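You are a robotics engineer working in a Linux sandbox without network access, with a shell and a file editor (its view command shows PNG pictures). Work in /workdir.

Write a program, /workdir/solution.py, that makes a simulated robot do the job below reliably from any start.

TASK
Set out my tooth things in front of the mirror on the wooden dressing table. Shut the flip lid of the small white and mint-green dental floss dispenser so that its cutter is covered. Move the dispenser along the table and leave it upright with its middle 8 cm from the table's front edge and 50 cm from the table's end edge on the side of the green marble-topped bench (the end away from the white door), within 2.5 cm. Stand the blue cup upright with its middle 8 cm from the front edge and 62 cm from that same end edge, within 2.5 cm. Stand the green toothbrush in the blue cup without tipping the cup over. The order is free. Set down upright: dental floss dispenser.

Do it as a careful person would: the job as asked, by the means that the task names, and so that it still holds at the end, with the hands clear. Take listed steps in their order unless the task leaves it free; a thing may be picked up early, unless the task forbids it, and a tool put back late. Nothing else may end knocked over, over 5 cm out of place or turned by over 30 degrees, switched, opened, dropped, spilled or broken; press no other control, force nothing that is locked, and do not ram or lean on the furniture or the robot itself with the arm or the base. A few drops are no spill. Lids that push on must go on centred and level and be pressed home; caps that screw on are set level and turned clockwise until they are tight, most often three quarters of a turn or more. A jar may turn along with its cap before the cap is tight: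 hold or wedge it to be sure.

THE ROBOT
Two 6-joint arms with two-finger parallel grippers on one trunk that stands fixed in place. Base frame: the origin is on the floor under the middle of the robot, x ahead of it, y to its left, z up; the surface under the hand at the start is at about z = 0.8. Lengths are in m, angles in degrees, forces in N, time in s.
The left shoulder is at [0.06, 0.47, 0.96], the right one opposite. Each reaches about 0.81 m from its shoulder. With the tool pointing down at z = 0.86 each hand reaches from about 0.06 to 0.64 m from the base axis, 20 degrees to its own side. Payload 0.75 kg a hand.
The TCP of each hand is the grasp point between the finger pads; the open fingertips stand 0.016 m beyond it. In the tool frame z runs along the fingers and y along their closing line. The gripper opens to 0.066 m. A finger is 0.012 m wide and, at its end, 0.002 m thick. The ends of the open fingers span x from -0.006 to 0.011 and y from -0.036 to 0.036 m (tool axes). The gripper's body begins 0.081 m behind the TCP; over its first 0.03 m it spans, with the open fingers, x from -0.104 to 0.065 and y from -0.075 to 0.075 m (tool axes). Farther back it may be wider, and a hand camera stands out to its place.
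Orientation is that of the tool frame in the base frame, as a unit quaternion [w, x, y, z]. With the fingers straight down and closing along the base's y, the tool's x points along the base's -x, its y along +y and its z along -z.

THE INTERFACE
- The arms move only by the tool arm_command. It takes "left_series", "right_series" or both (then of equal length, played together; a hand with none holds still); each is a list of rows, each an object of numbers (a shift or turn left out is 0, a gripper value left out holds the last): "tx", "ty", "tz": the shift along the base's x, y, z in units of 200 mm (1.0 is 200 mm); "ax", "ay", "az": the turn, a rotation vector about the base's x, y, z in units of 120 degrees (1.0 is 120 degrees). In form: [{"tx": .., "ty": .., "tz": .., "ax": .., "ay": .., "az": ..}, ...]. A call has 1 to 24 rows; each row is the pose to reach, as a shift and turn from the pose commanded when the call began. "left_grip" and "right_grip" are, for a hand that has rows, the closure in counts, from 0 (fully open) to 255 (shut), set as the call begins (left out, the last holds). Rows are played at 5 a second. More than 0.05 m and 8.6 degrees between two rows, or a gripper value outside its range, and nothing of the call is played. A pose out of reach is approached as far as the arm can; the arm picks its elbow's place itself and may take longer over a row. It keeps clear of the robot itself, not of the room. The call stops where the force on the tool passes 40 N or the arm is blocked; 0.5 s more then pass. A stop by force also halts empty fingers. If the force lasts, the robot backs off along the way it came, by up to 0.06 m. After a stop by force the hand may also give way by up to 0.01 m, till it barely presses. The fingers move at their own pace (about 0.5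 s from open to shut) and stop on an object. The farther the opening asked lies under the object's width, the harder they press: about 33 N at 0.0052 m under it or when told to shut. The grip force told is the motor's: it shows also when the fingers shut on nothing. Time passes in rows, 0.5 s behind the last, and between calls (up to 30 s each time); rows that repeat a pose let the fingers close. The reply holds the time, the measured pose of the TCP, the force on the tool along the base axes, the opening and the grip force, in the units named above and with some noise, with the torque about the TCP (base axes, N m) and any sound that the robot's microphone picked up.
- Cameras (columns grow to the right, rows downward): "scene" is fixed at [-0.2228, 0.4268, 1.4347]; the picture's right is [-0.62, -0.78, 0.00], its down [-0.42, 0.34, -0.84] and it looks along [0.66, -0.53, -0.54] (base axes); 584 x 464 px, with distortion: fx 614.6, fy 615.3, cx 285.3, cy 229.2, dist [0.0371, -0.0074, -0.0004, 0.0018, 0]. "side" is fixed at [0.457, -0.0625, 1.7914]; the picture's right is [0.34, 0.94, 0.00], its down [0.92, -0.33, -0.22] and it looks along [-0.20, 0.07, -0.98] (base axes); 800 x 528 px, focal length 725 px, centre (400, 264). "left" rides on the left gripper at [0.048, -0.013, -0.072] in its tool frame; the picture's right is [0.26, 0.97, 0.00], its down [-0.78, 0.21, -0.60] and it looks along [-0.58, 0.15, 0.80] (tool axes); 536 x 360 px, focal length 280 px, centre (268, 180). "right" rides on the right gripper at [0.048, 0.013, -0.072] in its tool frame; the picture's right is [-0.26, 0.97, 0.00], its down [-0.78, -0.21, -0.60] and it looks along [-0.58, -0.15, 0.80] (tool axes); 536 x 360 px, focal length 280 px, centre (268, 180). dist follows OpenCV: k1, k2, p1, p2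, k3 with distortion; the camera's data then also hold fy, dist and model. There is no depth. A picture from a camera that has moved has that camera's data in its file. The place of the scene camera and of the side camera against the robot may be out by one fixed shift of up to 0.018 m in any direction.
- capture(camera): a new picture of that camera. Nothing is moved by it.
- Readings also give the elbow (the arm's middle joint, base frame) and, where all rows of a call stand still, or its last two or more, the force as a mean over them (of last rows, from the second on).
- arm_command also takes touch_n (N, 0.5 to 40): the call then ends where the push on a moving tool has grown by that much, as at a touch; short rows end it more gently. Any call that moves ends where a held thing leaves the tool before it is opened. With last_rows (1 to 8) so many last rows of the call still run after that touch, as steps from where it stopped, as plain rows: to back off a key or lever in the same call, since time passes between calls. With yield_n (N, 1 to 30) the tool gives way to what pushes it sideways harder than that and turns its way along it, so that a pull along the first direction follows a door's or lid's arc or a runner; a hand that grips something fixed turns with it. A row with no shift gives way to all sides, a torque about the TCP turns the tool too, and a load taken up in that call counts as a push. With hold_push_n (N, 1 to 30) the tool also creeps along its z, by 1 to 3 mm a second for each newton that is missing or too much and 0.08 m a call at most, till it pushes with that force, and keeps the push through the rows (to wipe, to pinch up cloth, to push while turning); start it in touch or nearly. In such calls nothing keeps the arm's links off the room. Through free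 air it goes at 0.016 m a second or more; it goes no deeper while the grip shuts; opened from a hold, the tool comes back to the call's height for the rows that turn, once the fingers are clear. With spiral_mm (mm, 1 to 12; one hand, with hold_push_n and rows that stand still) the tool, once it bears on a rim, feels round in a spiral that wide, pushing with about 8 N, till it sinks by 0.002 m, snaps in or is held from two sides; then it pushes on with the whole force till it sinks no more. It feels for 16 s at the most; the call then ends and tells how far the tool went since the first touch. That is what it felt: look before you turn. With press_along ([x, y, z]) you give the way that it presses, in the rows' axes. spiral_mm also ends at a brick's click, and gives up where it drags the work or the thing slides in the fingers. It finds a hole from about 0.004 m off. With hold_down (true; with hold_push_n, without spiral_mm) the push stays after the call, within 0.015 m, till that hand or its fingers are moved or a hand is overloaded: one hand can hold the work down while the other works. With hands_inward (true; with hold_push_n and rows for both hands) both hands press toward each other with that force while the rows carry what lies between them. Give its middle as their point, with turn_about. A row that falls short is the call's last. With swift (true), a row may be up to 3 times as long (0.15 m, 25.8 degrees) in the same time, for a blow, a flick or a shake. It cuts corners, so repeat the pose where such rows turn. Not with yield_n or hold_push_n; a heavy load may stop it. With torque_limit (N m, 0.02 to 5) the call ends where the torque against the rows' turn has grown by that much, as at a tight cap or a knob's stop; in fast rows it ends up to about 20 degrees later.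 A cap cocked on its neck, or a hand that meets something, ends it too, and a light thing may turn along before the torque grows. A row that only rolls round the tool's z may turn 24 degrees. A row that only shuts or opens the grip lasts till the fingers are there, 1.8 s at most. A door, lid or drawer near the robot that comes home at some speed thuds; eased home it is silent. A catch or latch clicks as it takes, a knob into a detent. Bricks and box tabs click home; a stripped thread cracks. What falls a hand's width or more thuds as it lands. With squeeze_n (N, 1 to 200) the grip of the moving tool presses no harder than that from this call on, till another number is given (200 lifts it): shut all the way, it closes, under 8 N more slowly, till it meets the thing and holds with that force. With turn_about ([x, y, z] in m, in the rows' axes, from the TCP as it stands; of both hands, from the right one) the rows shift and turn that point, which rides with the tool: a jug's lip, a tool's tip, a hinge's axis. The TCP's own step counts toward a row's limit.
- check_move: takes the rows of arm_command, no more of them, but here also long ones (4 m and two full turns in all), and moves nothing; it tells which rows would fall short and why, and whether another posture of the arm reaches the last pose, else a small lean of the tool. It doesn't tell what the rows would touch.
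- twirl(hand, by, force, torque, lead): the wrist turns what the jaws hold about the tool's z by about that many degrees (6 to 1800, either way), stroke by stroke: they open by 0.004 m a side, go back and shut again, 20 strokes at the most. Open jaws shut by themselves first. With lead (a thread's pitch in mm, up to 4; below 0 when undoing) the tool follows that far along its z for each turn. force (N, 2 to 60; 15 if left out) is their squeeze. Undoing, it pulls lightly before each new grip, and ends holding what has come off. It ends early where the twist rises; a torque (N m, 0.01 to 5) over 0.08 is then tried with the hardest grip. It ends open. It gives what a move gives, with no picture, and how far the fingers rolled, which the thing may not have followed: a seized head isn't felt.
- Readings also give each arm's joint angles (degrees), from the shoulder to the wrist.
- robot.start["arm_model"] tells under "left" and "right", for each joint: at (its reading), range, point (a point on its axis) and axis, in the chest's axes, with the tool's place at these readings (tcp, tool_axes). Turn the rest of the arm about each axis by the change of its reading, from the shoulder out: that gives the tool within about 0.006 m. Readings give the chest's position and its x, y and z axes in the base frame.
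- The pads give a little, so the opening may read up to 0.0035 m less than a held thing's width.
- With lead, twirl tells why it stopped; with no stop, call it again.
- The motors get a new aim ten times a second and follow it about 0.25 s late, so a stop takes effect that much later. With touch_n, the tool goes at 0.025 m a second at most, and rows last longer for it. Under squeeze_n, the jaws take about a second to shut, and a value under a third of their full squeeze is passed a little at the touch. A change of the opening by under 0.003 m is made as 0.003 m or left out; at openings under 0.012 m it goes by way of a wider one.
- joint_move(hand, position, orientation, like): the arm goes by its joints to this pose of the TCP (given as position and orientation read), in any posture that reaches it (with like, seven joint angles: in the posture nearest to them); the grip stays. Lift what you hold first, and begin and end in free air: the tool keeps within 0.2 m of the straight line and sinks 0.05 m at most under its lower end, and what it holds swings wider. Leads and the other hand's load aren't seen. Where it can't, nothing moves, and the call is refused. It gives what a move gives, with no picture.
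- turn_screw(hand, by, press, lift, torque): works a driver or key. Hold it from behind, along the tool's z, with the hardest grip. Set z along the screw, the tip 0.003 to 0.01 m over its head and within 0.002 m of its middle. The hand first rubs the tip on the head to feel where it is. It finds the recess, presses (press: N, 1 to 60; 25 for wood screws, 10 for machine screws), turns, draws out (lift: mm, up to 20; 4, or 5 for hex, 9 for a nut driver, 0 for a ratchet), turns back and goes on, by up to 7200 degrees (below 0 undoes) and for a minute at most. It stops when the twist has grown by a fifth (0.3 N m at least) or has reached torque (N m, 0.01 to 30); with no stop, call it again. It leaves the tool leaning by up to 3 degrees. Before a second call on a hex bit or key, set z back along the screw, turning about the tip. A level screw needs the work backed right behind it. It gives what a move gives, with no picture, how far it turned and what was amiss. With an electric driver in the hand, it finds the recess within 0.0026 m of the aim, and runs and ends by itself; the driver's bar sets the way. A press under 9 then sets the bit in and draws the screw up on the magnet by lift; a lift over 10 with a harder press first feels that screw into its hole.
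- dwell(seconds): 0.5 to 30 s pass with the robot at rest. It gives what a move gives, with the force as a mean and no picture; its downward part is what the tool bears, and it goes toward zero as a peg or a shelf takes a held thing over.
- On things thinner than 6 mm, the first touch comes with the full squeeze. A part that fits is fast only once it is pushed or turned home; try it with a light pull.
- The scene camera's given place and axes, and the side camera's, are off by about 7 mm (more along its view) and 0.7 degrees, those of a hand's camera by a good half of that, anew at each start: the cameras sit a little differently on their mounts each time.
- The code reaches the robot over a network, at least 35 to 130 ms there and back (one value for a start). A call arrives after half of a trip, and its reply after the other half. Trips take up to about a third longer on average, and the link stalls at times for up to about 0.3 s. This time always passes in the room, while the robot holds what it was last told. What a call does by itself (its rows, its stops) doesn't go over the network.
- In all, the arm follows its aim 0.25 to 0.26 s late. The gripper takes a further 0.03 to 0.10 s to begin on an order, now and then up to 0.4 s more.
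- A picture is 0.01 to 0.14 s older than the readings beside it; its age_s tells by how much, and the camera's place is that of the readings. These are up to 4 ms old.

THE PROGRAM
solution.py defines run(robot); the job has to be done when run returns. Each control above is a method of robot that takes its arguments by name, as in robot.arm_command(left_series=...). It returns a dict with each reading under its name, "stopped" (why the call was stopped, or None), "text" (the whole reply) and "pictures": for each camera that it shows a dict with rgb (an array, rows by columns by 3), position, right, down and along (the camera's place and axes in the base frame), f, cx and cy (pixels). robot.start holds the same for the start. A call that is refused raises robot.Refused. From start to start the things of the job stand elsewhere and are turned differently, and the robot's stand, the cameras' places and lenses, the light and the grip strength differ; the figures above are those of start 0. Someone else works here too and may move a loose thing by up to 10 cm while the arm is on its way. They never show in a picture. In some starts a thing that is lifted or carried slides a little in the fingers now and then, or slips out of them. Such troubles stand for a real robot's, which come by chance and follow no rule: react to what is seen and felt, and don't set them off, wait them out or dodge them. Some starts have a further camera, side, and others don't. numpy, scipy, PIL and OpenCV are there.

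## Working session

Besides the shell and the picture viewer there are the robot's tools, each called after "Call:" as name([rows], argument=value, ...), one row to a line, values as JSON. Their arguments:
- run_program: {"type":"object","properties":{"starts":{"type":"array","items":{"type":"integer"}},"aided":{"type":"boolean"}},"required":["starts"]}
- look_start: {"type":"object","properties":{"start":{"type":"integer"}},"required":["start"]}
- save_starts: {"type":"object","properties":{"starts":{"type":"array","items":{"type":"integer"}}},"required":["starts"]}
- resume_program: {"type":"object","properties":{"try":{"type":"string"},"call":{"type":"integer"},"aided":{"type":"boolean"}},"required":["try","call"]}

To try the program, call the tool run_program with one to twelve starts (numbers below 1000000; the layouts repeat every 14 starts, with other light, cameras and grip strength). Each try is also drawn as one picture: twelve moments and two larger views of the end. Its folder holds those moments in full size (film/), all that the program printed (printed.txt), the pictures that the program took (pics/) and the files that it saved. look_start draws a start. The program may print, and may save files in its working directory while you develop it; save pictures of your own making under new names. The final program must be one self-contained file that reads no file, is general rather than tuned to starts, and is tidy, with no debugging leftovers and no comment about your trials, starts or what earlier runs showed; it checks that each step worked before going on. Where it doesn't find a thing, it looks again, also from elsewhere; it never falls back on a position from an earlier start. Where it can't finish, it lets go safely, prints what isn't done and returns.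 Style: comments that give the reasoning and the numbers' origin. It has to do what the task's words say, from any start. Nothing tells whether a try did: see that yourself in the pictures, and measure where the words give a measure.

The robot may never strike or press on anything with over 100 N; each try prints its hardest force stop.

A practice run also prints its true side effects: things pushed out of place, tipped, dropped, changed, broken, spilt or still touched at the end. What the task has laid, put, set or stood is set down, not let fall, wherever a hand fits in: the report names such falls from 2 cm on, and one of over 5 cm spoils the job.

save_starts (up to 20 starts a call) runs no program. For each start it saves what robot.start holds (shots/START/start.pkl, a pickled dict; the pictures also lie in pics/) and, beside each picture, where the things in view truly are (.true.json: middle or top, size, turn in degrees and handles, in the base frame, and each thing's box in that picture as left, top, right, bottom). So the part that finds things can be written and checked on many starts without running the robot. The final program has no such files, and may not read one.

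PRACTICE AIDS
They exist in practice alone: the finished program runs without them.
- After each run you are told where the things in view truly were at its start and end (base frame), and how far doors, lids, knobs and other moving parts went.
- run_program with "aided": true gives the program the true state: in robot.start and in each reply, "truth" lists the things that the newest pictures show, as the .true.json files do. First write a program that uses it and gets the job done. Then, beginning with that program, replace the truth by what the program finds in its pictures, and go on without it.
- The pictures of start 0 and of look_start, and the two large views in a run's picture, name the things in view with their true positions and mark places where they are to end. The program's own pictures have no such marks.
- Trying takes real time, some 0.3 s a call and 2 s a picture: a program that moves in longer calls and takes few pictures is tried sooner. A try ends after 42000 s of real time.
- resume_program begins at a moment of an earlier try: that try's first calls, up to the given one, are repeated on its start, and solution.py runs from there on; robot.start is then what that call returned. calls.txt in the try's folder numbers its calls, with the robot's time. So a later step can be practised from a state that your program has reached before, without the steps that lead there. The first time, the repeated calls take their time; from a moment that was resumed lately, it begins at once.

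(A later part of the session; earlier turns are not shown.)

```bash
cd /workdir; cat src/d_view.py src/e_world.py src/f_table.py
```

```text
# ---------------------------------------------------------------- pictures

def sample(image, pixels):
    pixels = np.atleast_2d(pixels).astype(np.float32)
    flat = pixels.reshape(-1, pixels.shape[-2], 2)
    values = cv2.remap(image, flat[..., 0], flat[..., 1], cv2.INTER_LINEAR, borderMode=cv2.BORDER_CONSTANT)
    return values.reshape(pixels.shape[:-1] + image.shape[2:])


def camera_pose(picture):
    pose = shift(*picture['position'])
    axes = np.array([picture['right'], picture['down'], picture['along']]).T
    pose[:3, :3] = Rotation.from_matrix(axes).as_matrix()
    return pose


class View:
    """A picture, with how well each pixel fits each colour of the job."""

    def __init__(self, picture):
        self.rgb, self.focal = picture['rgb'], picture['f']
        self.middle = np.array([picture['cx'], picture['cy']]) - 0.5
        self.pose = camera_pose(picture)
        self.seen = np.ones(self.rgb.shape[:2], np.float32)
        self.smooth = cv2.GaussianBlur(self.rgb.astype(np.float32), (0, 0), 0.8)

    def read_colours(self, things):
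        """Colour ratios are taken against those of the table's wood, which cancels the
        light and the camera's cast. "Pale" runs from wood (0) to white (1), "tint"
        from there towards green; the bounds come from the things' clusters."""
        r, g, b = cv2.split(np.log(self.smooth + 6))
        ratios = np.dstack([r - g, b - g, g])
        rows, columns = np.nonzero(self.seen * ~self.cover(things, 8))
        x, y, _ = self.on_level(np.c_[columns, rows], TABLE).T
        top = (abs(x - 0.42) < 0.11) & (abs(y - 0.05) < 0.5)        # within the robot's reach, this is table
        ratios_seen = ratios[rows, columns]
        usual = np.median(ratios_seen[top] if top.sum() > 2000 else ratios.reshape(-1, 3), axis=0)
        red, blue, self.light = cv2.split(ratios - usual)
        pale, tint = (0.79 * blue - 0.61 * red) / 0.46, -0.79 * red - 0.61 * blue
        self.colour = {
            'any': np.clip(np.maximum(pale, abs(tint) / 0.4), 0, 1),
            'white': ramp(pale, 0.3, 0.55) * ramp(abs(tint), 0.13, 0.06) * ramp(self.light, -0.6, -0.2),
            'blue': ramp(pale, 0.6, 0.9) * ramp(tint, 0.02, 0.07) * ramp(tint, 0.38, 0.28),
            'mint': ramp(pale, 0.6, 0.9) * ramp(tint, 0.04, 0.14) * ramp(tint, 0.55, 0.45) * ramp(self.light, -0.3, 0.1),
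            'green': ramp(tint, 0.2, 0.4) * ramp(pale, 1.5, 1.2)}
        self.colour['lid'] = np.maximum(self.colour['mint'], ramp(self.smooth[..., 1], 235, 250))    # may be burnt out
        self.colour['bright'] = self.colour['any'] * ramp(self.light, -0.8, -0.4)

    def project(self, points):
        local = (points - self.pose[:3, 3]) @ self.pose[:3, :3]
        return self.focal * local[..., :2] / np.maximum(local[..., 2:], 0.004) + self.middle

    def on_level(self, pixels, height):
        rays = np.insert((pixels - self.middle) / self.focal, 2, 1, axis=-1) @ self.pose[:3, :3].T
        return self.pose[:3, 3] + rays * (height - self.pose[2, 3]) / np.minimum(rays[..., 2:], -1e-3)

    def cover(self, shapes, margin):
        """The pixels that these convex shapes cover."""
        mask = np.zeros(self.seen.shape, np.uint8)
        for points in shapes:
            if ((points - self.pose[:3, 3]) @ self.pose[:3, 2]).max() > 0.004:
                fill(mask, self.project(points), 1)
        return cv2.dilate(mask, np.ones((2 * margin + 1,) * 2, np.uint8)) > 0

    def hide(self, shapes, margin):
        self.seen[self.cover(shapes, margin)] = 0

    def along(self, colour, points, slack):
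        """The shares of some points that are in view, and that have this colour within so many pixels."""
        pixels = self.project(points)
        seen = sample(self.seen, pixels)
        coloured = sample(cv2.dilate(self.colour[colour] * self.seen, np.ones((2 * slack + 1,) * 2, np.uint8)), pixels)
        return seen.mean(-1), (seen * coloured).mean(-1)

    def steps(self, insides, part, pixels, normals, reach):
        """How far along each normal an edge lies, and whether there is one.
        insides[part] lists the maps of which one should fall off at that part's edge."""
        t = np.arange(-reach - 3, reach + 3.1, 0.5)
        lines = pixels[:, None] + normals[:, None] * t[:, None]
        row, kernel = np.arange(len(pixels)), np.r_[np.ones(6), 0, -np.ones(6)][None] / 6
        fall = np.max([[cv2.filter2D(sample(inside, lines), -1, kernel) for inside in maps] for maps in insides], axis=1)[part, row]
        free = cv2.blur(sample(self.seen, lines), (13, 1)) > 0.99
        best = (free * fall * (1 - 0.3 * abs(t) / reach))[:, 6:-6].argmax(1) + 6
        found = (fall[row, best] > 0.3) & (best > 6) & (best < len(t) - 7) & free[row, best - 1] & free[row, best + 1]
        # The colour maps saturate, so the exact place is taken from the picture's own gradient.
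        weight = (np.gradient(sample(self.smooth, lines), axis=1) ** 2).sum(2)
        weight = weight * np.exp(-((t - t[best, None]) / 2) ** 2) + 1e-9
        return (weight * t).sum(1) / weight.sum(1), found

    def outline(self, shapes):
        """Points on the outer outline of convex shapes, as blends of their
        corners (two indices and a share), with the outward normals, pixels and shapes' numbers."""
        hulls, found, first = [], [], 0
        for points in shapes:
            u = self.project(points)
            hull = cv2.convexHull(u.astype(np.float32), returnPoints=False)[:, 0]
            edges = u[np.roll(hull, -1)] - u[hull]
            lengths = norm(edges, axis=1) + 1e-9
            normals = edges[:, ::-1] * (1, -1) / lengths[:, None]
            ends, count = np.cumsum(lengths), int(np.clip(lengths.sum() / 3, 16, 110))
            along = (np.arange(count) + 0.5) * ends[-1] / count
            k = np.searchsorted(ends, along)
            share = (1 - (ends[k] - along) / lengths[k])[:, None]
            found.append([first + hull[k], first + np.roll(hull, -1)[k], share, normals[k],
                          u[hull[k]] + share * edges[k], np.full(count, len(found))])
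            hulls.append((normals, (normals * u[hull]).sum(1)))
            first += len(points)
        for i, entry in enumerate(found):
            outside = np.ones(len(entry[0]), bool)
            for normals, limits in hulls[:i] + hulls[i + 1:]:
                outside &= ((entry[4] + 2 * entry[3]) @ normals.T - limits).max(1) > 0
            found[i] = [column[outside] for column in entry]
        return [np.concatenate(column) for column in zip(*found)]

    def match(self, shapes, colours, reach):
        """Slide a drawing of the shapes over the picture. Returns the best
        score (1: each part has its colour, and nothing round it has) and its shift in pixels."""
        pixels = [self.project(points) for points in shapes]
        low = np.floor(np.vstack(pixels).min(0)).astype(int) - 6
        size = np.ceil(np.vstack(pixels).max(0)).astype(int) + 7 - low
        if size.max() > 700:
            return -1.0, np.zeros(2)
        labels = np.zeros(size[::-1], np.uint8)
        for i in np.argsort([-norm(points.mean(0) - self.pose[:3, 3]) for points in shapes]):
            fill(labels, pixels[i] - low, int(i) + 1)
        near = cv2.dilate(labels, np.ones((3, 3), np.uint8)) > 0
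        move = np.float32([[1, 0, reach - low[0]], [0, 1, reach - low[1]]])
        score, total = 0, 1e-6
        for i, colour in enumerate(colours):
            inside = np.uint8(labels == i + 1)
            ring = cv2.dilate(inside, np.ones((11, 11), np.uint8)) * ~near
            pattern = np.float32(inside / max(inside.sum(), 1) - ring / max(ring.sum(), 1))
            window = cv2.warpAffine((self.colour[colour] - 0.5) * self.seen, move, tuple((size + 2 * reach).tolist()))
            score += np.sqrt(inside.sum()) * cv2.matchTemplate(window, pattern, cv2.TM_CCORR)
            total += np.sqrt(inside.sum())
        _, best, _, at = cv2.minMaxLoc(score / total)
        return best, np.array(at) - reach


def fill(image, pixels, value):
    hull = cv2.convexHull(np.round(np.clip(pixels, -9e3, 9e3) * 8).astype(np.int32))
    cv2.fillConvexPoly(image, hull, value, shift=3)


def refine(misses, x, mean, covariance, active, scale, noise):
    """One robust least-squares step under a Gaussian prior; misses(x) is in pixels."""
    miss = misses(x)
    slopes = np.zeros((len(miss), len(x)))
    for i in active:
        slopes[:, i] = (misses(x + 1e-6 * (np.arange(len(x)) == i)) - miss) * 1e6
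    prior, step = inv(covariance), np.zeros(len(x))
    for _ in range(6):
        weight = 1 / (1 + ((miss + slopes @ step) / scale) ** 2) / noise ** 2
        information = prior + slopes.T @ (slopes * weight[:, None])
        step = -np.linalg.solve(information, slopes.T @ (weight * miss) + prior @ (x - mean))
    return x + step, inv(information), miss + slopes @ step


def fit_outline(view, colours, whole, model, x, mean, covariance, active, reaches=(9, 6, 4, 3, 3)):
    """Fit the outline of model(x), a list of convex shapes, to the picture.
    Returns x, its covariance, and the shares of the outline in view and matched."""
    for reach in reaches:
        a, b, share, normals, pixels, part = view.outline(model(x))
        offsets, found = view.steps([(view.colour[whole], view.colour[own]) for own in colours], part, pixels, normals, reach)
        targets = (pixels * normals).sum(1) + offsets

        def misses(x):
            u = view.project(np.vstack(model(x)))
            return (((u[a] * (1 - share) + u[b] * share) * normals).sum(1) - targets)[found]

        # Neighbouring points err together, so each counts as if it were 3 px off.
        x, spread, miss = refine(misses, x, mean, covariance, active, max(reach / 4, 0.7), 3.0)
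    in_view = (sample(view.seen, pixels + 4 * normals) * sample(view.seen, pixels - 4 * normals) > 0.99).sum()
    return x, spread, in_view / len(pixels), (abs(miss) < 1.5).sum() / max(in_view, 1)


def true_mount(picture, mount, gap):
    """Where a hand camera really sits in the tool frame, told by the fingers' edges in its picture."""
    view = View(picture)
    dark = np.clip(1.6 - 1.3 * view.smooth[..., 1] / np.percentile(view.smooth[..., 1], 65), 0, 1)
    share = np.linspace(0.1, 0.9, 16)[:, None, None]
    corners = both_fingers(FINGER_EDGES, gap)
    points = np.vstack([(c[:-1] * (1 - share) + c[1:] * share).reshape(-1, 3) for c in corners])
    along = np.vstack([np.tile(-side * np.diff(c, axis=0), (16, 1)) for side, c in zip((-1, 1), corners)])

    def project(x, points):
        view.pose = mount @ nudge(x)
        return view.project(points)

    x, covariance = np.zeros(6), np.diag([0.004] * 3 + [rad(0.4)] * 3) ** 2    # the stated mounting errors
    for reach in (30, 16, 8, 4, 3):
        pixels = project(x, points)
        normals = (project(x, points + 0.01 * along) - pixels)[:, ::-1] * (1, -1)
        normals /= norm(normals, axis=1)[:, None]
        offsets, found = view.steps([[dark]], 0, pixels, normals, reach)
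        x, _, miss = refine(lambda x: (((project(x, points) - pixels) * normals).sum(1) - offsets)[found],
                            x, np.zeros(6), covariance, range(6), max(reach / 5, 0.5), 1.0)
    return mount @ nudge(x), (abs(miss) < 1).sum() / len(points)


# ---------------------------------------------------------------- what is known

class World:
    """A Kalman filter over the arms' joint offsets and the things' places.

    Seeing the same things from several postures tells the offsets. Each sighting
    is first fitted as a new thing, and merged with the known one only if the two
    agree, so that a thing that was moved is simply found at its new place.
    """

    SLOT = {'left': np.arange(0, 6), 'right': np.arange(6, 12), 'shake': np.arange(12, 18),
            'sighting': np.arange(18, 23), 'cup': np.arange(23, 28), 'dispenser': np.arange(28, 33),
            'brush': np.arange(33, 38)}
    OFFSETS = rad([1.2, 1.2, 1.2, 2.5, 2.5, 1.5])       # give the 2 to 6 degrees stated for the tool
    SHAKE = [0.001] * 3 + [rad(0.25)] * 3               # what the offsets leave unexplained in a picture
    # The colour of the whole thing; the part and colour that give it away; that patch's least size.
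    LOOKS = {'cup': ('any', 0, 'blue', 0.02), 'dispenser': ('bright', 1, 'mint', 0.006), 'brush': ('any', 0, 'green', 0.008)}
    # The ways (yaw, bend, tip) in which each may stand or lie.
    RESTS = {'cup': rad(np.vstack([(0, 0, 0), box(range(0, 360, 20), [0], [86])])),
             'dispenser': rad(np.vstack([box(range(0, 360, 20), [110, 55, 0], [0]), box(range(0, 360, 20), [110, 0], [90, -80])])),
             'brush': rad(box(range(0, 360, 5), [0], [0]))}

    def __init__(self, link, arms):
        self.link, self.arms = link, arms
        self.x, self.covariance = np.zeros(38), np.eye(38)
        self.known, self.mounts, self.visited = set(), {}, []
        self.in_cup = None          # the brush's pose in the cup's frame, once it stands there
        for arm in arms:
            self.reset(arm.name, 0, self.OFFSETS)
            picture = link.reading['pictures'][arm.name]
            told = inv(arm.read_pose()) @ camera_pose(picture)
            self.mounts[arm] = told, true_mount(picture, told, arm.gap)[0]

    def reset(self, slot, mean, spread):
        i = self.SLOT[slot]
        self.x[i] = mean
        self.covariance[i] = self.covariance[:, i] = 0
        self.covariance[i, i] = np.square(spread)

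    def place(self, name):
        return self.x[self.SLOT[name]].copy()

    def pose(self, name):
        if name == 'brush' and self.in_cup is not None:
            return self.pose('cup') @ self.in_cup
        return resting(name, self.place(name))

    def shapes(self, name):
        return clouds(name, self.pose(name), self.place(name)[3])

    def expect(self, name, pose, bend=None):
        """A hand has left the thing upright at about this pose."""
        bend, doubt = (self.place(name)[3], 0.03) if bend is None else (bend, 0.3)
        self.reset(name, np.r_[pose[:2, 3], np.arctan2(pose[1, 0], pose[0, 0]), bend, 0], [0.005, 0.005, 0.1, doubt, 1e-3])
        self.known.add(name)

    def camera(self, view, x, shake=True):
        tool = view.arm.forward(view.joints + x[self.SLOT[view.arm.name]])
        return tool @ nudge(x[self.SLOT['shake']] * shake) @ self.mounts[view.arm][1]

    def take(self, arm):
        view = View(self.link.call('capture', camera=arm.name)['pictures'][arm.name])
        told, mount = self.mounts[arm]
        view.arm, view.joints = arm, arm.inverse(view.pose @ inv(told))
        view.pose = mount
        view.hide(both_fingers(FINGER, arm.gap) + both_fingers(KNUCKLE, arm.gap), 2)
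        self.reset('shake', 0, self.SHAKE)
        view.pose = self.camera(view, self.x)
        for other in self.arms:
            if other is not arm:
                view.hide([moved(other.pose, points) for points in hand_shapes(other.gap)], 3)
        view.read_colours([points for name in self.known for points in self.shapes(name)])
        return view

    def look(self, arm, held=None):
        """Take a picture and take in what it shows. Its "shows" names the things that were made out."""
        view = self.take(arm)
        view.shows = []
        if held is not None:
            view.hide(held, 6)
        tall = sorted(('cup', 'dispenser'), key=lambda name: norm(self.pose(name)[:2, 3] - view.pose[:2, 3]))
        for name in tall + ['brush']:       # each may hide those after it
            if name == 'brush' and (self.in_cup is not None or held is not None):
                continue
            if self.sight(view, name):
                view.shows.append(name)
            elif name in self.known and self.missing(view, name):
                self.known.remove(name)
            view.pose = self.camera(view, self.x)
            if name in self.known and name != 'brush':
                view.hide(self.shapes(name), 3)
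        self.visited += [self.shapes(name) for name in view.shows]
        return view

    def missing(self, view, name):
        """Whether the picture shows bare wood where much of the thing should be."""
        seen, coloured = view.along('any', skin(self.shapes(name), 0.006), 4)
        return seen > 0.3 and coloured < 0.65 * seen and norm(view.pose[:3, 3] - self.pose(name)[:3, 3]) < 0.45

    def guesses(self, view, name):
        """Places at which the thing would explain a patch of its colour, best first."""
        _, part, colour, least = self.LOOKS[name]
        patches = np.uint8(view.colour[colour] * view.seen > 0.6)
        _, _, stats, middles = cv2.connectedComponentsWithStats(cv2.morphologyEx(patches, cv2.MORPH_OPEN, np.ones((2, 2))))
        found = []
        for i in 1 + np.argsort(-stats[1:, cv2.CC_STAT_AREA])[:4]:
            for rest in self.RESTS[name]:
                middle = clouds(name, resting(name, np.r_[0, 0, rest]), rest[1])[part].mean(0)
                spot = view.on_level(middles[i], middle[2])
                scale = view.focal / norm(spot - view.pose[:3, 3])
                too_far = name in self.known and norm(spot[:2] - self.place(name)[:2]) > 0.2
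                if stats[i, cv2.CC_STAT_AREA] < (least * scale) ** 2 or too_far or not (0.2 < spot[0] < 0.62 and abs(spot[1]) < 0.42):
                    break
                place = np.r_[(spot - middle)[:2], rest]
                score, by = view.match(clouds(name, resting(name, place), rest[1]), [c for _, c in parts(name)],
                                       int(scale * (0.06 if name == 'brush' else 0.025)))
                place[:2] += (view.on_level(middles[i] + by, middle[2]) - spot)[:2]
                found.append((score, place))
        found.sort(key=lambda entry: -entry[0])
        return [place for fallen in (False, True)
                for place in [place for score, place in found if score > 0.2 and (place[4] != 0) == fallen][:3]]

    def sight(self, view, name):
        """Look for a thing in a picture and take in what it shows. Returns whether it was made out."""
        new, slot, whole = self.SLOT['sighting'], self.SLOT[name], self.LOOKS[name][0]
        colours = [colour for _, colour in parts(name)]
        active = np.r_[self.SLOT[view.arm.name], self.SLOT['shake'], new]

        def model(x):
            back = view.pose @ inv(self.camera(view, x))
            return clouds(name, back @ resting(name, x[new]), x[new][3])

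        def attempt(least, bonus):
            x, covariance, in_view, matched = fit_outline(view, colours, whole, model, self.x, self.x, self.covariance, active)
            score = view.match(model(x), colours, 0)[0]
            good = in_view > least[0] and matched > least[1] and score > least[2] * in_view
            self.info.append(np.r_[in_view, matched, score, x[new]])
            return [(score / in_view + matched + bonus, x, covariance)] if good else []

        fits, self.info = [], []
        if name in self.known and view.along('any', np.vstack(self.shapes(name)), 0)[0] > 0.3:
            order = np.arange(len(self.x))      # start from what is known, and stay within a nudge of it
            order[new] = slot
            self.x, self.covariance = self.x[order], self.covariance[np.ix_(order, order)]
            self.covariance[new, new] += np.square([0.003, 0.003, 0.05, 0.1, 1e-3])
            fits += attempt((0.45, 0.6, 0.5), 0.15)
        if not fits or fits[0][0] < 1.7:
            for place in self.guesses(view, name):
                self.reset('sighting', place, [0.1, 0.1, 1.0, 0.5, 0.2 if place[4] else 1e-3])
                fits += attempt((0.7, 0.72, 0.62), -0.1 * (place[4] != 0))
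        if not fits:
            return False
        _, x, covariance = max(fits, key=lambda fit: fit[0])
        compare = np.zeros((5, len(x)))
        compare[range(5), new], compare[range(5), slot] = 1, -1
        change = compare @ x
        change[2] = wrapped(change[2])
        doubt = compare @ covariance @ compare.T + np.diag([0.0003, 0.0003, rad(0.3), rad(1), rad(0.3)]) ** 2
        self.chi = change @ inv(doubt) @ change
        if name in self.known and self.chi < 25:
            gain = covariance @ compare.T @ inv(doubt)
            x, covariance = x - gain @ change, covariance - gain @ compare @ covariance
        else:
            order = np.arange(len(x))
            order[slot], order[new] = new, slot
            x, covariance = x[order], covariance[np.ix_(order, order)]
        self.x, self.covariance = x, (covariance + covariance.T) / 2
        self.known.add(name)
        for arm in self.arms:
            arm.offsets = x[self.SLOT[arm.name]]
        return True

    def find_standing(self, views):
        """Look for the brush's green neck above the cup, at one and the same place in all views."""
        around, x, y = grid(rad(np.arange(0, 360, 4)), np.arange(-0.024, 0.013, 0.006), np.arange(-0.018, 0.019, 0.006))
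        poses = leaning_in_cup(around, x, y, CUP_RIM - 0.007)
        neck = moved(self.pose('cup') @ poses, box(np.linspace(0.015, 0.06, 8), [0], [0]))
        share = np.min([view.along('green', neck, 3)[1] for view in views], axis=0)
        self.in_cup = poses[share.argmax()] if share.max() > 0.6 else None
        (self.known.discard if self.in_cup is None else self.known.add)('brush')
        self.info = share.max()
        return self.in_cup is not None


# ---------------------------------------------------------------- the table

def find_edge(views, axis, outward, across, along):
    """The table's edge: of the lines square to this axis, the one with the top's
    wood on its inner side and a change all along it. The robot stands square to the table."""
    score = np.zeros(len(across))
    for view in views:
        sides = []
        for offset in (-0.004, 0.004):
            points = np.full((len(across), len(along), 3), TABLE)
            points[..., axis], points[..., 1 - axis] = across[:, None] + outward * offset, along
            pixels = view.project(points)
            sides.append([sample(image, pixels) for image in (view.seen, view.colour['any'], view.light)])
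        (seen_in, other_in, light_in), (seen_out, other_out, light_out) = sides
        change = np.minimum(abs(light_in - light_out) + abs(other_in - other_out), 0.5) - 0.15
        wood = (other_in < 0.6) & (light_in > -0.45)
        score += (np.where(wood, change, -0.15) * (seen_in * seen_out > 0.99)).sum(1)
    return across[score.argmax()], score.max()


def find_clutter(views, front, end):
    """Points on whatever else stands on the table.

    Wherever a picture shows bare wood, the line of sight was free. What too few
    pictures have cleared in this way counts as taken, from the table upwards.
    """
    xs, ys = np.arange(front + 0.02, front + 0.36, 0.01), np.arange(-0.5, end - 0.02, 0.01)
    zs = TABLE + np.arange(0.006, 0.1, 0.012)
    cells = box(xs, ys, zs).reshape(len(xs) * len(ys), len(zs), 3)
    votes, free = np.zeros((2,) + cells.shape[:2])
    for view in views:
        bare = cv2.erode(np.float32((view.colour['any'] < 0.55) & (view.light > -0.8)), np.ones((3, 3), np.uint8))
        pixels = view.project(cells)
        seen = sample(view.seen, pixels) > 0.99
        votes += seen
        free += seen * sample(bare, pixels)
    taken = np.logical_and.accumulate(free <= 0.25 * votes, axis=1).reshape(len(xs), len(ys), len(zs))
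    return cells.reshape(taken.shape + (3,))[taken & ~binary_erosion(taken)]
```

```bash
cd /workdir; cat src/g_plan.py
```

```text
# ---------------------------------------------------------------- planning

def fingertips(at, heading, tilt, roll=0.0):
    """The tool with the middle of its fingertips at the pose "at"; angles in degrees."""
    return at @ leaning(rad(heading), rad(tilt), rad(roll)) @ inv(TIP)


def grasps(name):
    """The ways to hold a thing, as tool poses in its own frame, and a small cost for each."""
    if name == 'dispenser':     # by its narrow sides, which leaves the lid free
        tilt, roll = grid([-45, -30, -15, 0, 15, 30, 45], [0, 180])
        return fingertips(np.eye(4), 90, tilt, roll) @ shift(z=0.005), abs(tilt) / 450
    if name == 'cup':           # wider than the jaws, so by its wall, 22 mm under the rim
        around, tilt, roll = grid(np.arange(0, 360, 20), [-25, 0, 25], [0, 180])
        wall = shift(CUP_RIM - 0.001, 0, CUP_HEIGHT) @ turn('y', np.arctan2(CUP_RIM - CUP_FOOT, CUP_HEIGHT))
        return fingertips(turn('z', rad(around)) @ wall @ shift(z=-0.022), 90, tilt, roll), abs(tilt) / 150
    # The brush: far enough up that the fingers stay out of the cup, with the tips at the table.
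    tilt, roll = grid([0, 15, 30, 42], [0, 180])
    return fingertips(shift(0.02, 0, 0.005 * np.sin(rad(tilt)) - BRUSH_AXIS), 180, tilt, roll), abs(tilt - 25) / 300


OPENING = {'dispenser': 0.060, 'cup': 0.030, 'brush': 0.028}        # 1 cm of play on either side
STAND_OFF = shift(z=-0.06)      # from here the hand camera has the thing close and between the fingers
HOVER = shift(z=CUP_HEIGHT + 0.008)     # lifts the brush's tail from the cup's bottom to 17 mm over its rim

# The lid is far stiffer than the dispenser is heavy. So one hand holds the body
# from the front while the other's shut fingertips roll the lid over from behind.
# Both lean so far that the motor blocks pass, and no farther, for the cameras' sake.
HOLD = fingertips(np.eye(4), 90, 48) @ shift(z=0.005)
# The fingertips' way round the hinge (back, up), which keeps them on the lid's top near its free edge.
SWEEP = np.array([(0.028, 0.0), (0.017, 0.0), (0.0135, 0.0055), (0.0065, 0.0135), (-0.003, 0.019), (-0.0145, 0.0205)])
PUSH = fingertips(HINGE @ shift(0, *SWEEP.T), -90, 58)

CELL, FIELD_LOW, FIELD_SIZE = 0.003, np.array([-0.135, -0.105, -0.25]), np.array([78, 71, 100])


def field_cells(points):
    return tuple(np.moveaxis(np.clip((points - FIELD_LOW) / CELL + 0.5, 0, FIELD_SIZE - 1).astype(int), -1, 0))


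@lru_cache
def hand_field(gap):
    """The distance to the hand, on a grid that reaches 3 cm beyond it in the tool frame."""
    empty = np.ones(FIELD_SIZE, bool)
    empty[field_cells(skin(hand_shapes(gap), CELL / 2))] = False
    return distance_transform_edt(empty) * CELL


class Planner:
    """Rates poses and ways by their "ease": 1 with ample room and joint travel
    to spare, 0 at a touch or at a joint's bound."""

    AMPLE_ROOM, AMPLE_ANGLE = 0.02, rad(20)
    GOOD = 0.8
    NEAR, DEEP = 0.15, 0.32     # the hands stay off the robot's own foot, and short of the mirror

    def __init__(self, world, front, clutter):
        self.world, self.arms, self.front, self.clutter = world, world.arms, front, clutter
        self.enough = 0.3       # 6 mm, twice what the hand's place is in doubt by

    def obstacles(self, *without):
        things = [skin(self.world.shapes(name), 0.007) for name in sorted(self.world.known) if name not in without]
        return np.vstack([self.clutter] + things)

    def hand_ease(self, arm, tools, gap, obstacles):
        palm = moved(tools, np.vstack(PALM))
        room = np.minimum.reduce([palm[..., 2] - TABLE, palm[..., 0] - self.NEAR, self.front + self.DEEP - palm[..., 0]])
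        ease = np.minimum(arm.leeway(arm.inverse(tools)) / self.AMPLE_ANGLE, room.min(-1) / self.AMPLE_ROOM)
        ease -= moved(tools, np.vstack(both_fingers(FINGER, gap)))[..., 2].min(-1) < TABLE - 0.003
        flat, tools = np.minimum(ease, 1).ravel(), tools.reshape(-1, 4, 4)
        hopeful = np.flatnonzero(flat > 0)
        for some in np.array_split(hopeful, len(hopeful) // 100 + 1) * (len(hopeful) > 0):
            middles = tools[some, :3, 3] - 0.1 * tools[some, :3, 2]     # all of the hand is within 0.13 m of these
            close = ((obstacles > middles.min(0) - 0.15) & (obstacles < middles.max(0) + 0.15)).all(1)
            distance = hand_field(gap)[field_cells(moved(inv(tools[some]), obstacles[close]))].min(1, initial=1)
            flat[some] = np.minimum(flat[some], distance / self.AMPLE_ROOM)
        return flat.reshape(ease.shape)

    def reach_ease(self, arm, tools, gap, obstacles):
        """As hand_ease, but also for the way in along the fingers."""
        return np.minimum(*(self.hand_ease(arm, at, gap, obstacles) for at in (tools, tools @ STAND_OFF)))

    def thing_ease(self, name, poses, obstacles):
        points = moved(poses, skin(clouds(name, np.eye(4), self.world.place(name)[3]), 0.012))
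        distance = cKDTree(obstacles).query(points, distance_upper_bound=self.AMPLE_ROOM)[0]
        return np.minimum(distance.min(-1) / self.AMPLE_ROOM, 1)

    def grasp_ease(self, name, poses, obstacles):
        """Indexed by pose, arm and grasp."""
        tools = poses[:, None] @ grasps(name)[0]
        return np.stack([self.reach_ease(arm, tools, OPENING[name], obstacles) for arm in self.arms], 1)

    def lid_ease(self, poses, obstacles):
        """For shutting the lid; indexed by the dispenser's pose and the arm that holds it."""
        hold = [self.reach_ease(arm, poses @ HOLD, OPENING['dispenser'], obstacles) for arm in self.arms]
        push = [self.reach_ease(arm, poses[:, None] @ PUSH[[0, -1]], 0.0, obstacles).min(1) for arm in self.arms]
        return np.minimum(hold, push[::-1]).T

    def spots(self, name, yaws):
        """Poses all over the free middle of the table, well in from its edge."""
        poses = upright(name, *grid(self.front + np.arange(0.06, 0.22, 0.03), np.arange(-0.24, 0.28, 0.04), rad(yaws)))
        return poses[moved(poses, np.vstack(clouds(name, np.eye(4), 0)))[..., 0].min(1) > self.front + 0.025]

    def way(self, name, arm, grasp, start, target, obstacles):
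        """The easiest low way for a thing between two poses on the table: straight or bowed
        round what stands between, and over it only at need. Returns its ease, cost and poses."""
        by, about = between(start, target)
        height, bow = grid([0.014, 0.028, 0.1], [0, 0.03, -0.03, 0.06, -0.06, 0.1, -0.1])
        count = int(max(norm(by) / 0.02, norm(about) / rad(12), 5)) + 1
        level = np.concatenate([start[None], straight(start, target, count)])
        aside = bow[:, None] * np.sin(np.linspace(0, np.pi, count + 1)) / max(norm(by), 0.05)
        lowest = moved(level, np.vstack(clouds(name, np.eye(4), self.world.place(name)[3])))[..., 2].min(1)
        poses = shift(-by[1] * aside, by[0] * aside, height[:, None] + TABLE - lowest) @ level
        # At either end the thing may stand close by another, so only the way between counts in full.
        ease = np.minimum.reduce([self.hand_ease(arm, poses @ grasp, OPENING[name], obstacles),
                                  self.thing_ease(name, poses, obstacles),
                                  (poses[..., 0, 3] - min(self.front + 0.04, start[0, 3])) / self.AMPLE_ROOM + 1])[:, 1:-1].min(1)
        cost = np.where(height > 0.05, 0.8, 5 * height) + abs(bow)
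        best = np.argmax(np.where(ease > self.enough, np.minimum(ease, self.GOOD) - cost, -9))
        return ease[best], cost[best], poses[best]

    def move(self, name, options, ignoring=(), into_cup=False):
        """The next move that brings a thing towards one of the targets: to it, or to a spot
        from which another grasp or the other hand goes on. options(obstacles) lists the targets
        and what is wrong with each. Returns (arm, grasp, pose, way) or None.
        The move into the cup goes through the air and has no way along the table."""
        start, (tools, awkward) = self.world.pose(name), grasps(name)
        here = self.grasp_ease(name, start[None], self.obstacles(name, *ignoring))[0] + 0.1     # it can't be helped
        if name == 'cup' and self.world.in_cup is not None:
            ignoring += ('brush',)
        obstacles = self.obstacles(name, *ignoring)
        targets, drawback = options(obstacles)
        if not len(targets) or here.max() <= self.enough:
            return None

        def rated(ease):
            return np.where(ease > self.enough, np.minimum(ease, self.GOOD), -np.inf)

        def at(poses, obstacles):
            return rated(np.minimum(self.grasp_ease(name, poses, obstacles), self.thing_ease(name, poses, obstacles)[:, None, None]))

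        def search(start, poses, ease, cost, trials, check=lambda i: True):
            """Finding a way takes time, so only the most promising poses and grasps are tried."""
            swing = Rotation.from_matrix(poses[:, :3, :3] @ start[:3, :3].T).magnitude()
            cost = cost + 0.4 * norm(poses[:, :3, 3] - start[:3, 3], axis=1) + 0.04 * swing
            score, best, best_score = ease - awkward - cost[:, None, None], None, -np.inf
            for _ in range(trials):
                i, a, g = np.unravel_index(score.argmax(), score.shape)
                if score[i, a, g] <= best_score + 0.08:
                    break
                room, detour, way = 1, 0, None
                if not into_cup or i >= len(targets):
                    room, detour, way = self.way(name, self.arms[a], tools[g], start, poses[i], obstacles)
                total = score[i, a, g] - detour - max(ease[i, a, g] - room, 0)
                if room > self.enough and total > best_score:
                    if check(i):
                        best, best_score = (self.arms[a], tools[g], poses[i], way), total
                    else:
                        score[i] = -np.inf
                score[i, a] -= 0.1
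                score[i, a, g] = -np.inf
            return best

        there = at(targets, self.obstacles(name, 'cup', *ignoring) if into_cup else obstacles)
        if into_cup:
            there = np.minimum(there, at(HOVER @ targets, self.clutter))
        spots = self.spots(name, np.arange(0, 360, 180 if name == 'cup' else 30))
        halfway = at(spots, obstacles)
        onward = np.minimum(halfway, (there - drawback[:, None, None]).max(0)).max((1, 2))

        def leads_on(i):
            i -= len(targets)
            return i < 0 or search(spots[i], targets, np.minimum(halfway[i], there), drawback, 6) is not None

        return search(start, np.concatenate([targets, spots]), np.minimum(rated(here), np.concatenate([there, halfway])),
                      np.r_[drawback, 0.7 + self.GOOD - onward], 60, leads_on)
```

```bash
cd /workdir; cat src/h_job.py
```

```text
# ---------------------------------------------------------------- the job

class Job:
    # From the task: so far from the front edge, and from the end edge by the bench (the robot's left).
    GOALS = {'dispenser': (0.08, 0.50), 'cup': (0.08, 0.62)}
    CLOSE_ENOUGH = 0.013        # half of the 2.5 cm allowed; the rest is for the measuring
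    SQUEEZE = {'dispenser': 25, 'cup': 20, 'brush': 25}
    # What the jaws read when they have the thing: its width, less the pads' give.
    WIDTH = {'dispenser': (0.035, 0.043), 'cup': (0.001, 0.009), 'brush': (0.004, 0.014)}
    LID_AJAR = rad(3)

    def __init__(self, robot):
        self.link = Link(robot)
        self.arms = Arm(self.link, 'left'), Arm(self.link, 'right')
        self.world = World(self.link, self.arms)
        self.back = np.inf          # how far ahead the hands may go
        self.holding = {}           # by arm: the thing, and the tool's pose as it was taken
        self.presses, self.clicked = 0, False

    # ------------------------------------------------------------ getting about

    def travel(self, arm, pose, load=np.zeros((0, 3))):
        """Go up, across and down to a pose, with the hand and its load above all that stands about."""
        tops = [points[:, 2].max() for name in self.world.known for points in self.world.shapes(name)]
        height = max(tops + [TABLE + CUP_HEIGHT]) + 0.03
        start, first, last = arm.pose, arm.q, arm.inverse(pose)
        count = int(max(abs(last - first).max() / rad(8), norm(pose[:3, 3] - start[:3, 3]) / 0.04)) + 2
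        across = arm.forward(np.linspace(first, last, count))
        across[:, :3, 3] = np.linspace(start[:3, 3], pose[:3, 3], count)
        extent = moved(across, np.vstack(hand_shapes(arm.gap) + [load]))
        across[:, 2, 3] += np.maximum(height - extent[..., 2].min(1), 0)
        across[:, 0, 3] -= np.maximum(extent[..., 0].max(1) - self.back, 0)
        ends = [straight(a, b, int(norm(between(a, b)[0]) / 0.04) + 1) for a, b in ((start, across[0]), (across[-1], pose))]
        arm.play(arm.inverse(np.concatenate([ends[0], across[1:], ends[1]])))

    def park(self, arm):
        pose = shift(0.25, 0.42 * arm.side, 1.1) @ leaning(0, 0)
        if norm(between(arm.pose, pose)[0]) > 0.04:
            self.travel(arm, pose)

    def other(self, arm):
        return self.arms[arm is self.arms[0]]

    # ------------------------------------------------------------ looking

    def viewpoint(self, arm, target, heading, tilt, roll, distance):
        """The tool pose that has a point in the free middle of the hand camera's picture."""
        pose = leaning(rad(heading), rad(tilt), rad(roll))
        pose[..., :3, 3] = target - pose[..., :3, :3] @ (self.world.mounts[arm][1][:3, 3] + distance * CLEAR_SIGHT)
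        return pose

    def survey(self):
        """Look over the table in varied postures, which also tells the joints' offsets."""
        world = self.world
        views = [world.look(arm) for arm in self.arms]
        self.park(self.arms[1])
        for arm in self.arms:
            side = arm.side
            for y, heading, tilt, roll, distance in ((0, 55, 5, 0, 0.3), (0.03, 20, 30, 40, 0.28), (-0.02, 100, 25, -80, 0.28),
                                                     (-0.08, 55, 35, 100, 0.3), (0.06, 70, 20, -150, 0.3), (0.18, 30, 0, 0, 0.3)):
                self.travel(arm, self.viewpoint(arm, (0.38, y * side - 0.03, TABLE), -heading * side, tilt, roll * side, distance))
                views.append(world.look(arm))
            if side > 0:        # the corner by the bench
                for x, y, heading, tilt, roll in ((0.38, 0.4, 0, 0, 0), (0.36, 0.6, 40, 0, 0), (0.38, 0.6, 0, 15, -60)):
                    self.travel(arm, self.viewpoint(arm, (x, y, TABLE), heading, tilt, roll, 0.34))
                    views.append(world.look(arm))
                self.park(arm)
        for view in views:
            view.pose = world.camera(view, world.x, shake=False)
        front, _ = find_edge(views, 0, -1, np.arange(0.15, 0.5, 0.002), np.arange(-0.4, 0.5, 0.01))
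        end, _ = find_edge(views, 1, 1, np.arange(0.35, 0.9, 0.002), front + np.arange(0.02, 0.4, 0.005))
        self.goals = {name: np.array([front + depth, end - along]) for name, (depth, along) in self.GOALS.items()}
        clutter = find_clutter(views, front, end)
        own = cKDTree(np.vstack([skin(shapes, 0.01) for shapes in world.visited])[:, :2])
        self.planner = Planner(world, front, clutter[own.query(clutter[:, :2])[0] > 0.025])
        self.back = front + Planner.DEEP

    def look_at(self, target, heading, distance=0.27):
        """Look down at a point, as nearly along the heading as either arm easily can."""
        wish = leaning(rad(heading), rad(35))[:3, 2]
        options, obstacles = [], self.planner.obstacles()
        for arm in self.arms:
            poses = self.viewpoint(arm, target, *grid(range(0, 360, 30), [5, 20, 35, 50], range(0, 360, 45)), distance)
            ease = self.planner.hand_ease(arm, poses, OPEN, obstacles)
            score = (np.minimum(ease, 0.8) + poses[:, :3, :3] @ CLEAR_SIGHT @ wish
                     - 0.03 * abs(arm.inverse(poses) - arm.q).max(1) - 0.2 * norm(arm.pose[:3, 3] - target))
            options.append((score.max(), arm, poses[score.argmax()]))
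        _, arm, pose = max(options, key=lambda option: option[0])
        self.park(self.other(arm))
        self.travel(arm, pose)
        arm.jaws(OPEN)
        return self.world.look(arm)

    def find(self, name):
        """Look for a thing from several sides: where it was last, then all along the table."""
        last = self.world.place(name)[:2]
        targets = [last] * bool(last.any()) + [(self.planner.front + x, y) for x in (0.12, 0.04) for y in (0, -0.18, 0.18)]
        for x, y in targets:
            for heading in (0, 80, -80):
                if name in self.look_at(np.array([x, y, TABLE + 0.02]), heading).shows:
                    return
        raise GiveUp(f'the {name} is nowhere to be seen')

    def confirm(self, arm, planned):
        """Look from close by. Things may have been moved since the plan was made."""
        self.world.look(arm)
        for name, pose in planned.items():
            by, about = between(pose, self.world.pose(name))
            if name not in self.world.known or norm(by) > 0.012 or norm(about) > rad(12):
                raise Trouble(f'the {name} is not where it was')

    # ------------------------------------------------------------ holding

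    def approach(self, arm, name, grasp, gap):
        """Stand off from a thing and make sure of it. Returns the poses of all things as planned with."""
        planned = {thing: self.world.pose(thing) for thing in self.world.known}
        self.travel(arm, planned[name] @ grasp @ STAND_OFF)
        arm.jaws(gap)
        self.confirm(arm, planned)
        return planned

    def grip(self, arm, name, grasp, planned, squeeze):
        """Close in on a thing and take it. Returns the tool's pose in the thing's frame."""
        arm.line(self.world.pose(name) @ grasp @ shift(z=-0.03), tries=1)
        self.confirm(arm, planned)
        arm.line(self.world.pose(name) @ grasp)
        arm.jaws(0, squeeze)
        self.holding[arm] = name, arm.pose
        self.feel(arm)
        return inv(self.world.pose(name)) @ arm.pose

    def has_hold(self, arm):
        least, most = self.WIDTH[self.holding[arm][0]]
        return least < arm.gap < most

    def feel(self, arm):
        if not self.has_hold(arm):
            raise Trouble(f'the {self.holding[arm][0]} is not in the fingers')

    def let_go(self, arm):
        name, _ = self.holding.pop(arm)
        arm.jaws(max(OPENING[name], arm.gap))
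        arm.line(arm.pose @ STAND_OFF, tries=1)

    def get_clear(self):
        """After trouble: put back what a hand still holds, and draw both hands away."""
        for arm in sorted(self.arms, key=lambda arm: arm in self.holding):
            if arm not in self.holding:
                arm.line(shift(z=0.02) @ arm.pose, tries=1)
                continue
            name, taken = self.holding[arm]
            self.world.known.discard(name)
            self.link.call('dwell', seconds=0.5)        # jaws that have lost the thing get time to shut
            if self.has_hold(arm) and norm(between(arm.pose, taken)[0]) > 0.008:
                load = moved(inv(taken), np.vstack(self.world.shapes(name)))
                self.travel(arm, shift(z=0.012) @ taken, load)
                arm.line(taken, tries=2)
            self.let_go(arm)

    def carry(self, name, arm, grasp, target, way):
        self.park(self.other(arm))
        planned = self.approach(arm, name, grasp, OPENING[name])
        grasp = self.grip(arm, name, grasp, planned, self.SQUEEZE[name])
        if way is None:
            return self.stand_in_cup(arm, grasp, target)
        self.world.take(arm)
        arm.play(arm.inverse(way @ grasp))
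        arm.line(shift(z=0.008) @ target @ grasp, within=0.002, tries=2)
        self.feel(arm)
        self.world.take(arm)
        arm.line(shift(z=-0.002) @ target @ grasp, tries=3)       # a little deep, so that the table takes it over
        self.world.expect(name, arm.pose @ inv(grasp))
        self.let_go(arm)
        if name not in self.world.look(arm).shows:
            self.world.known.discard(name)

    def bring(self, name, options, into_cup=False):
        """Make one move towards the thing's targets, or else move what is in its way."""
        world, planner = self.world, self.planner
        move = planner.move(name, options, into_cup=into_cup)
        if move:
            return self.carry(name, *move)
        others = tuple(other for other in ('brush', 'dispenser', 'cup') if other != name)
        for ignoring in (others[:1], others[1:], others):
            wish = planner.move(name, options, ignoring, into_cup)
            for blocker in ignoring * bool(wish):
                keep_free = np.array([world.place(name)[:2], wish[2][:2, 3]])
                spots = planner.spots(blocker, np.arange(0, 360, 30))
                points = moved(spots, np.vstack(clouds(blocker, np.eye(4), 0)))[..., :2]
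                room = cKDTree(keep_free).query(points)[0].min(1)
                now = cKDTree(keep_free).query(np.vstack(world.shapes(blocker))[:, :2])[0].min()
                better = room > min(now + 0.03, 0.14)
                move = planner.move(blocker, lambda _: (spots[better], 1 - ramp(room[better], 0.02, 0.14)))
                if move:
                    return self.carry(blocker, *move)
        raise Trouble(f'there is no safe way to move the {name}')

    # ------------------------------------------------------------ the steps

    def at_goal(self, name):
        return upright(name, *self.goals[name], rad(np.arange(0, 360, 15)))

    def make_room(self):
        """Move the brush if it lies on a goal or could not be taken once the others stand there."""
        planner = self.planner
        later = np.vstack([planner.clutter] + [skin(clouds(name, pose, 0), 0.007)
                                               for name in self.goals for pose in self.at_goal(name)[:12:3]])

        def ease(poses):
            return np.minimum(planner.grasp_ease('brush', poses, later).max((1, 2)), planner.thing_ease('brush', poses, later))

        if self.world.in_cup is not None or ease(self.world.pose('brush')[None])[0] > 0.5:
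            return False
        spots = planner.spots('brush', np.arange(0, 360, 30))
        spots = spots[ease(spots) > 0.95]
        self.bring('brush', lambda _: (spots, np.zeros(len(spots))))
        return True

    def set_out(self, name):
        if not self.make_room():
            self.bring(name, lambda _: (self.at_goal(name), np.zeros(len(self.at_goal(name)))))

    def shut_lid(self):
        world, planner = self.world, self.planner

        def stations(obstacles):
            """Where both hands can get at the dispenser; at its goal, that saves a move."""
            goal = self.at_goal('dispenser')
            poses = np.concatenate([goal, planner.spots('dispenser', [-40, -20, 0, 20, 40, 140, 160, 180, 200, 220])])
            ease = planner.lid_ease(poses, obstacles).max(1)
            drawback = np.maximum(Planner.GOOD - ease, 0) + 0.25 * (np.arange(len(poses)) >= len(goal))
            return poses[ease > 0.55], drawback[ease > 0.55]

        ease = planner.lid_ease(world.pose('dispenser')[None], planner.obstacles('dispenser'))[0]
        if ease.max() < 0.35 or self.fallen('dispenser'):
            return self.bring('dispenser', stations)
        holder = self.arms[ease.argmax()]
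        pusher = self.other(holder)
        self.park(pusher)
        self.approach(holder, 'dispenser', HOLD, OPENING['dispenser'])
        planned = self.approach(pusher, 'dispenser', PUSH[0], 0.05)
        pusher.jaws(0)
        held = inv(self.grip(holder, 'dispenser', HOLD, planned, 200))
        self.link.heard = ''
        for push in PUSH:
            pusher.line(holder.pose @ held @ push, tries=3)
            note(self, pusher, holder.pose @ held)
        self.presses += 1
        self.press(pusher, holder.pose @ held, 26 if self.presses == 1 else 34)
        self.clicked = 'click' in self.link.heard
        note(self, pusher, holder.pose @ held)
        pusher.line(holder.pose @ held @ shift(z=0.01) @ PUSH[-1], tries=2, within=0.004)
        pusher.line(pusher.pose @ shift(z=-0.08), tries=1)
        self.feel(holder)
        holder.line(shift(z=-0.001) @ self.holding[holder][1], tries=2)
        world.expect('dispenser', holder.pose @ held, bend=0)
        self.let_go(holder)
        if 'dispenser' not in world.look(holder).shows:
            world.known.discard('dispenser')

    def press(self, arm, dispenser, force):
        """Press the lid down until its catch clicks or the force is reached.

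        The soft joints turn each 6 mm asked for into some 4 N. The fingertips edge
        forwards meanwhile: a backward drag would halve their lever about the hinge."""
        wound = np.zeros(6)
        for step in range(1, 13):
            goal = dispenser @ shift(y=-0.0007 * step) @ PUSH[-1]
            sunk = goal[2, 3] - arm.pose[2, 3]
            if 'click' in self.link.heard or arm.read('ft_force')[2] > force or sunk > 0.01:
                break
            q = arm.inverse(shift(z=-sunk - 0.006) @ goal)
            arm.play([q])
            wound += q - arm.q
            note(self, arm, dispenser)
        arm.slack = arm.slack + wound
        arm.relax()

    def stand_brush(self):
        # It goes in leaning as it will rest, but 8 mm short of the rim, so that it hardly falls against it.
        targets = self.world.pose('cup') @ shift(z=0.002) @ leaning_in_cup(rad(np.arange(0, 360, 15)), -0.012, 0.0, 0.019)
        self.bring('brush', lambda _: (targets, np.zeros(len(targets))), into_cup=True)

    def stand_in_cup(self, arm, grasp, target):
        world = self.world
        load = [moved(inv(grasp), points) for points in clouds('brush', np.eye(4), world.place('brush')[3])]
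        world.known.remove('brush')
        world.take(arm)
        above = shift(z=CUP_HEIGHT + 0.012)
        self.travel(arm, above @ target @ grasp, np.vstack(load))
        arm.line(above @ target @ grasp, within=0.002, tries=2)
        self.feel(arm)
        world.take(arm)
        arm.line(shift(z=0.02) @ target @ grasp, within=0.002, tries=2)
        arm.line(target @ grasp, tries=2)
        world.take(arm)
        world.in_cup = inv(world.pose('cup')) @ target
        self.let_go(arm)
        world.known.add('brush')
        arm.line(arm.pose @ shift(z=-0.05), tries=1)

    # ------------------------------------------------------------ deciding

    def fallen(self, name):
        return abs(self.world.place(name)[4]) > rad(10)

    def undone(self):
        """What is still to do, in the order in which it is done: the tall things last."""
        world, steps = self.world, {}
        if world.place('dispenser')[3] > (rad(20) if self.clicked else self.LID_AJAR):
            steps["the dispenser's lid is not shut"] = self.shut_lid
        for name, goal in self.goals.items():
            if self.fallen(name) or norm(world.place(name)[:2] - goal) > self.CLOSE_ENOUGH:
                steps[f'the {name} does not stand in its place'] = partial(self.set_out, name)
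        if world.in_cup is None:
            steps['the brush does not stand in the cup'] = self.stand_brush
        return steps

    def inspect(self):
        """Look at the finished work from two sides, with the hands off it."""
        world, views, shown = self.world, [], set()
        middle = np.r_[0.7 * self.goals['cup'] + 0.3 * self.goals['dispenser'], TABLE + 0.07]
        for heading in (-50, 40, -100, 90):
            view = self.look_at(middle, heading, 0.32)
            shown.update(view.shows)
            views.append(view)
            if 'cup' in world.known and shown >= set(self.goals) and any(world.find_standing([view, last]) for last in views[:-1]):
                return
        world.known &= shown

    def work(self):
        """Do the first thing that is not done, again and again, until a last look finds nothing left."""
        tries, troubled = Counter(), False
        for _ in range(40):
            try:
                if troubled:
                    self.get_clear()
                troubled = False
                for name in ('cup', 'dispenser', 'brush'):
                    if name not in self.world.known:
                        self.find(name)
                steps = [step for step in self.undone().items() if tries[step[0]] < 9]
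                if steps:
                    tries[steps[0][0]] += 1
                    steps[0][1]()
                    continue
                before = set(self.undone())
                self.inspect()
                if len(self.world.known) == 3 and set(self.undone()) <= before:
                    return
            except Trouble as trouble:
                say('TROUBLE', trouble)
                troubled = True
        raise GiveUp('things kept going wrong')

    def run(self):
        self.survey()
        self.work()
        for arm in self.arms:
            self.park(arm)
        say('END', list(self.undone()))
```

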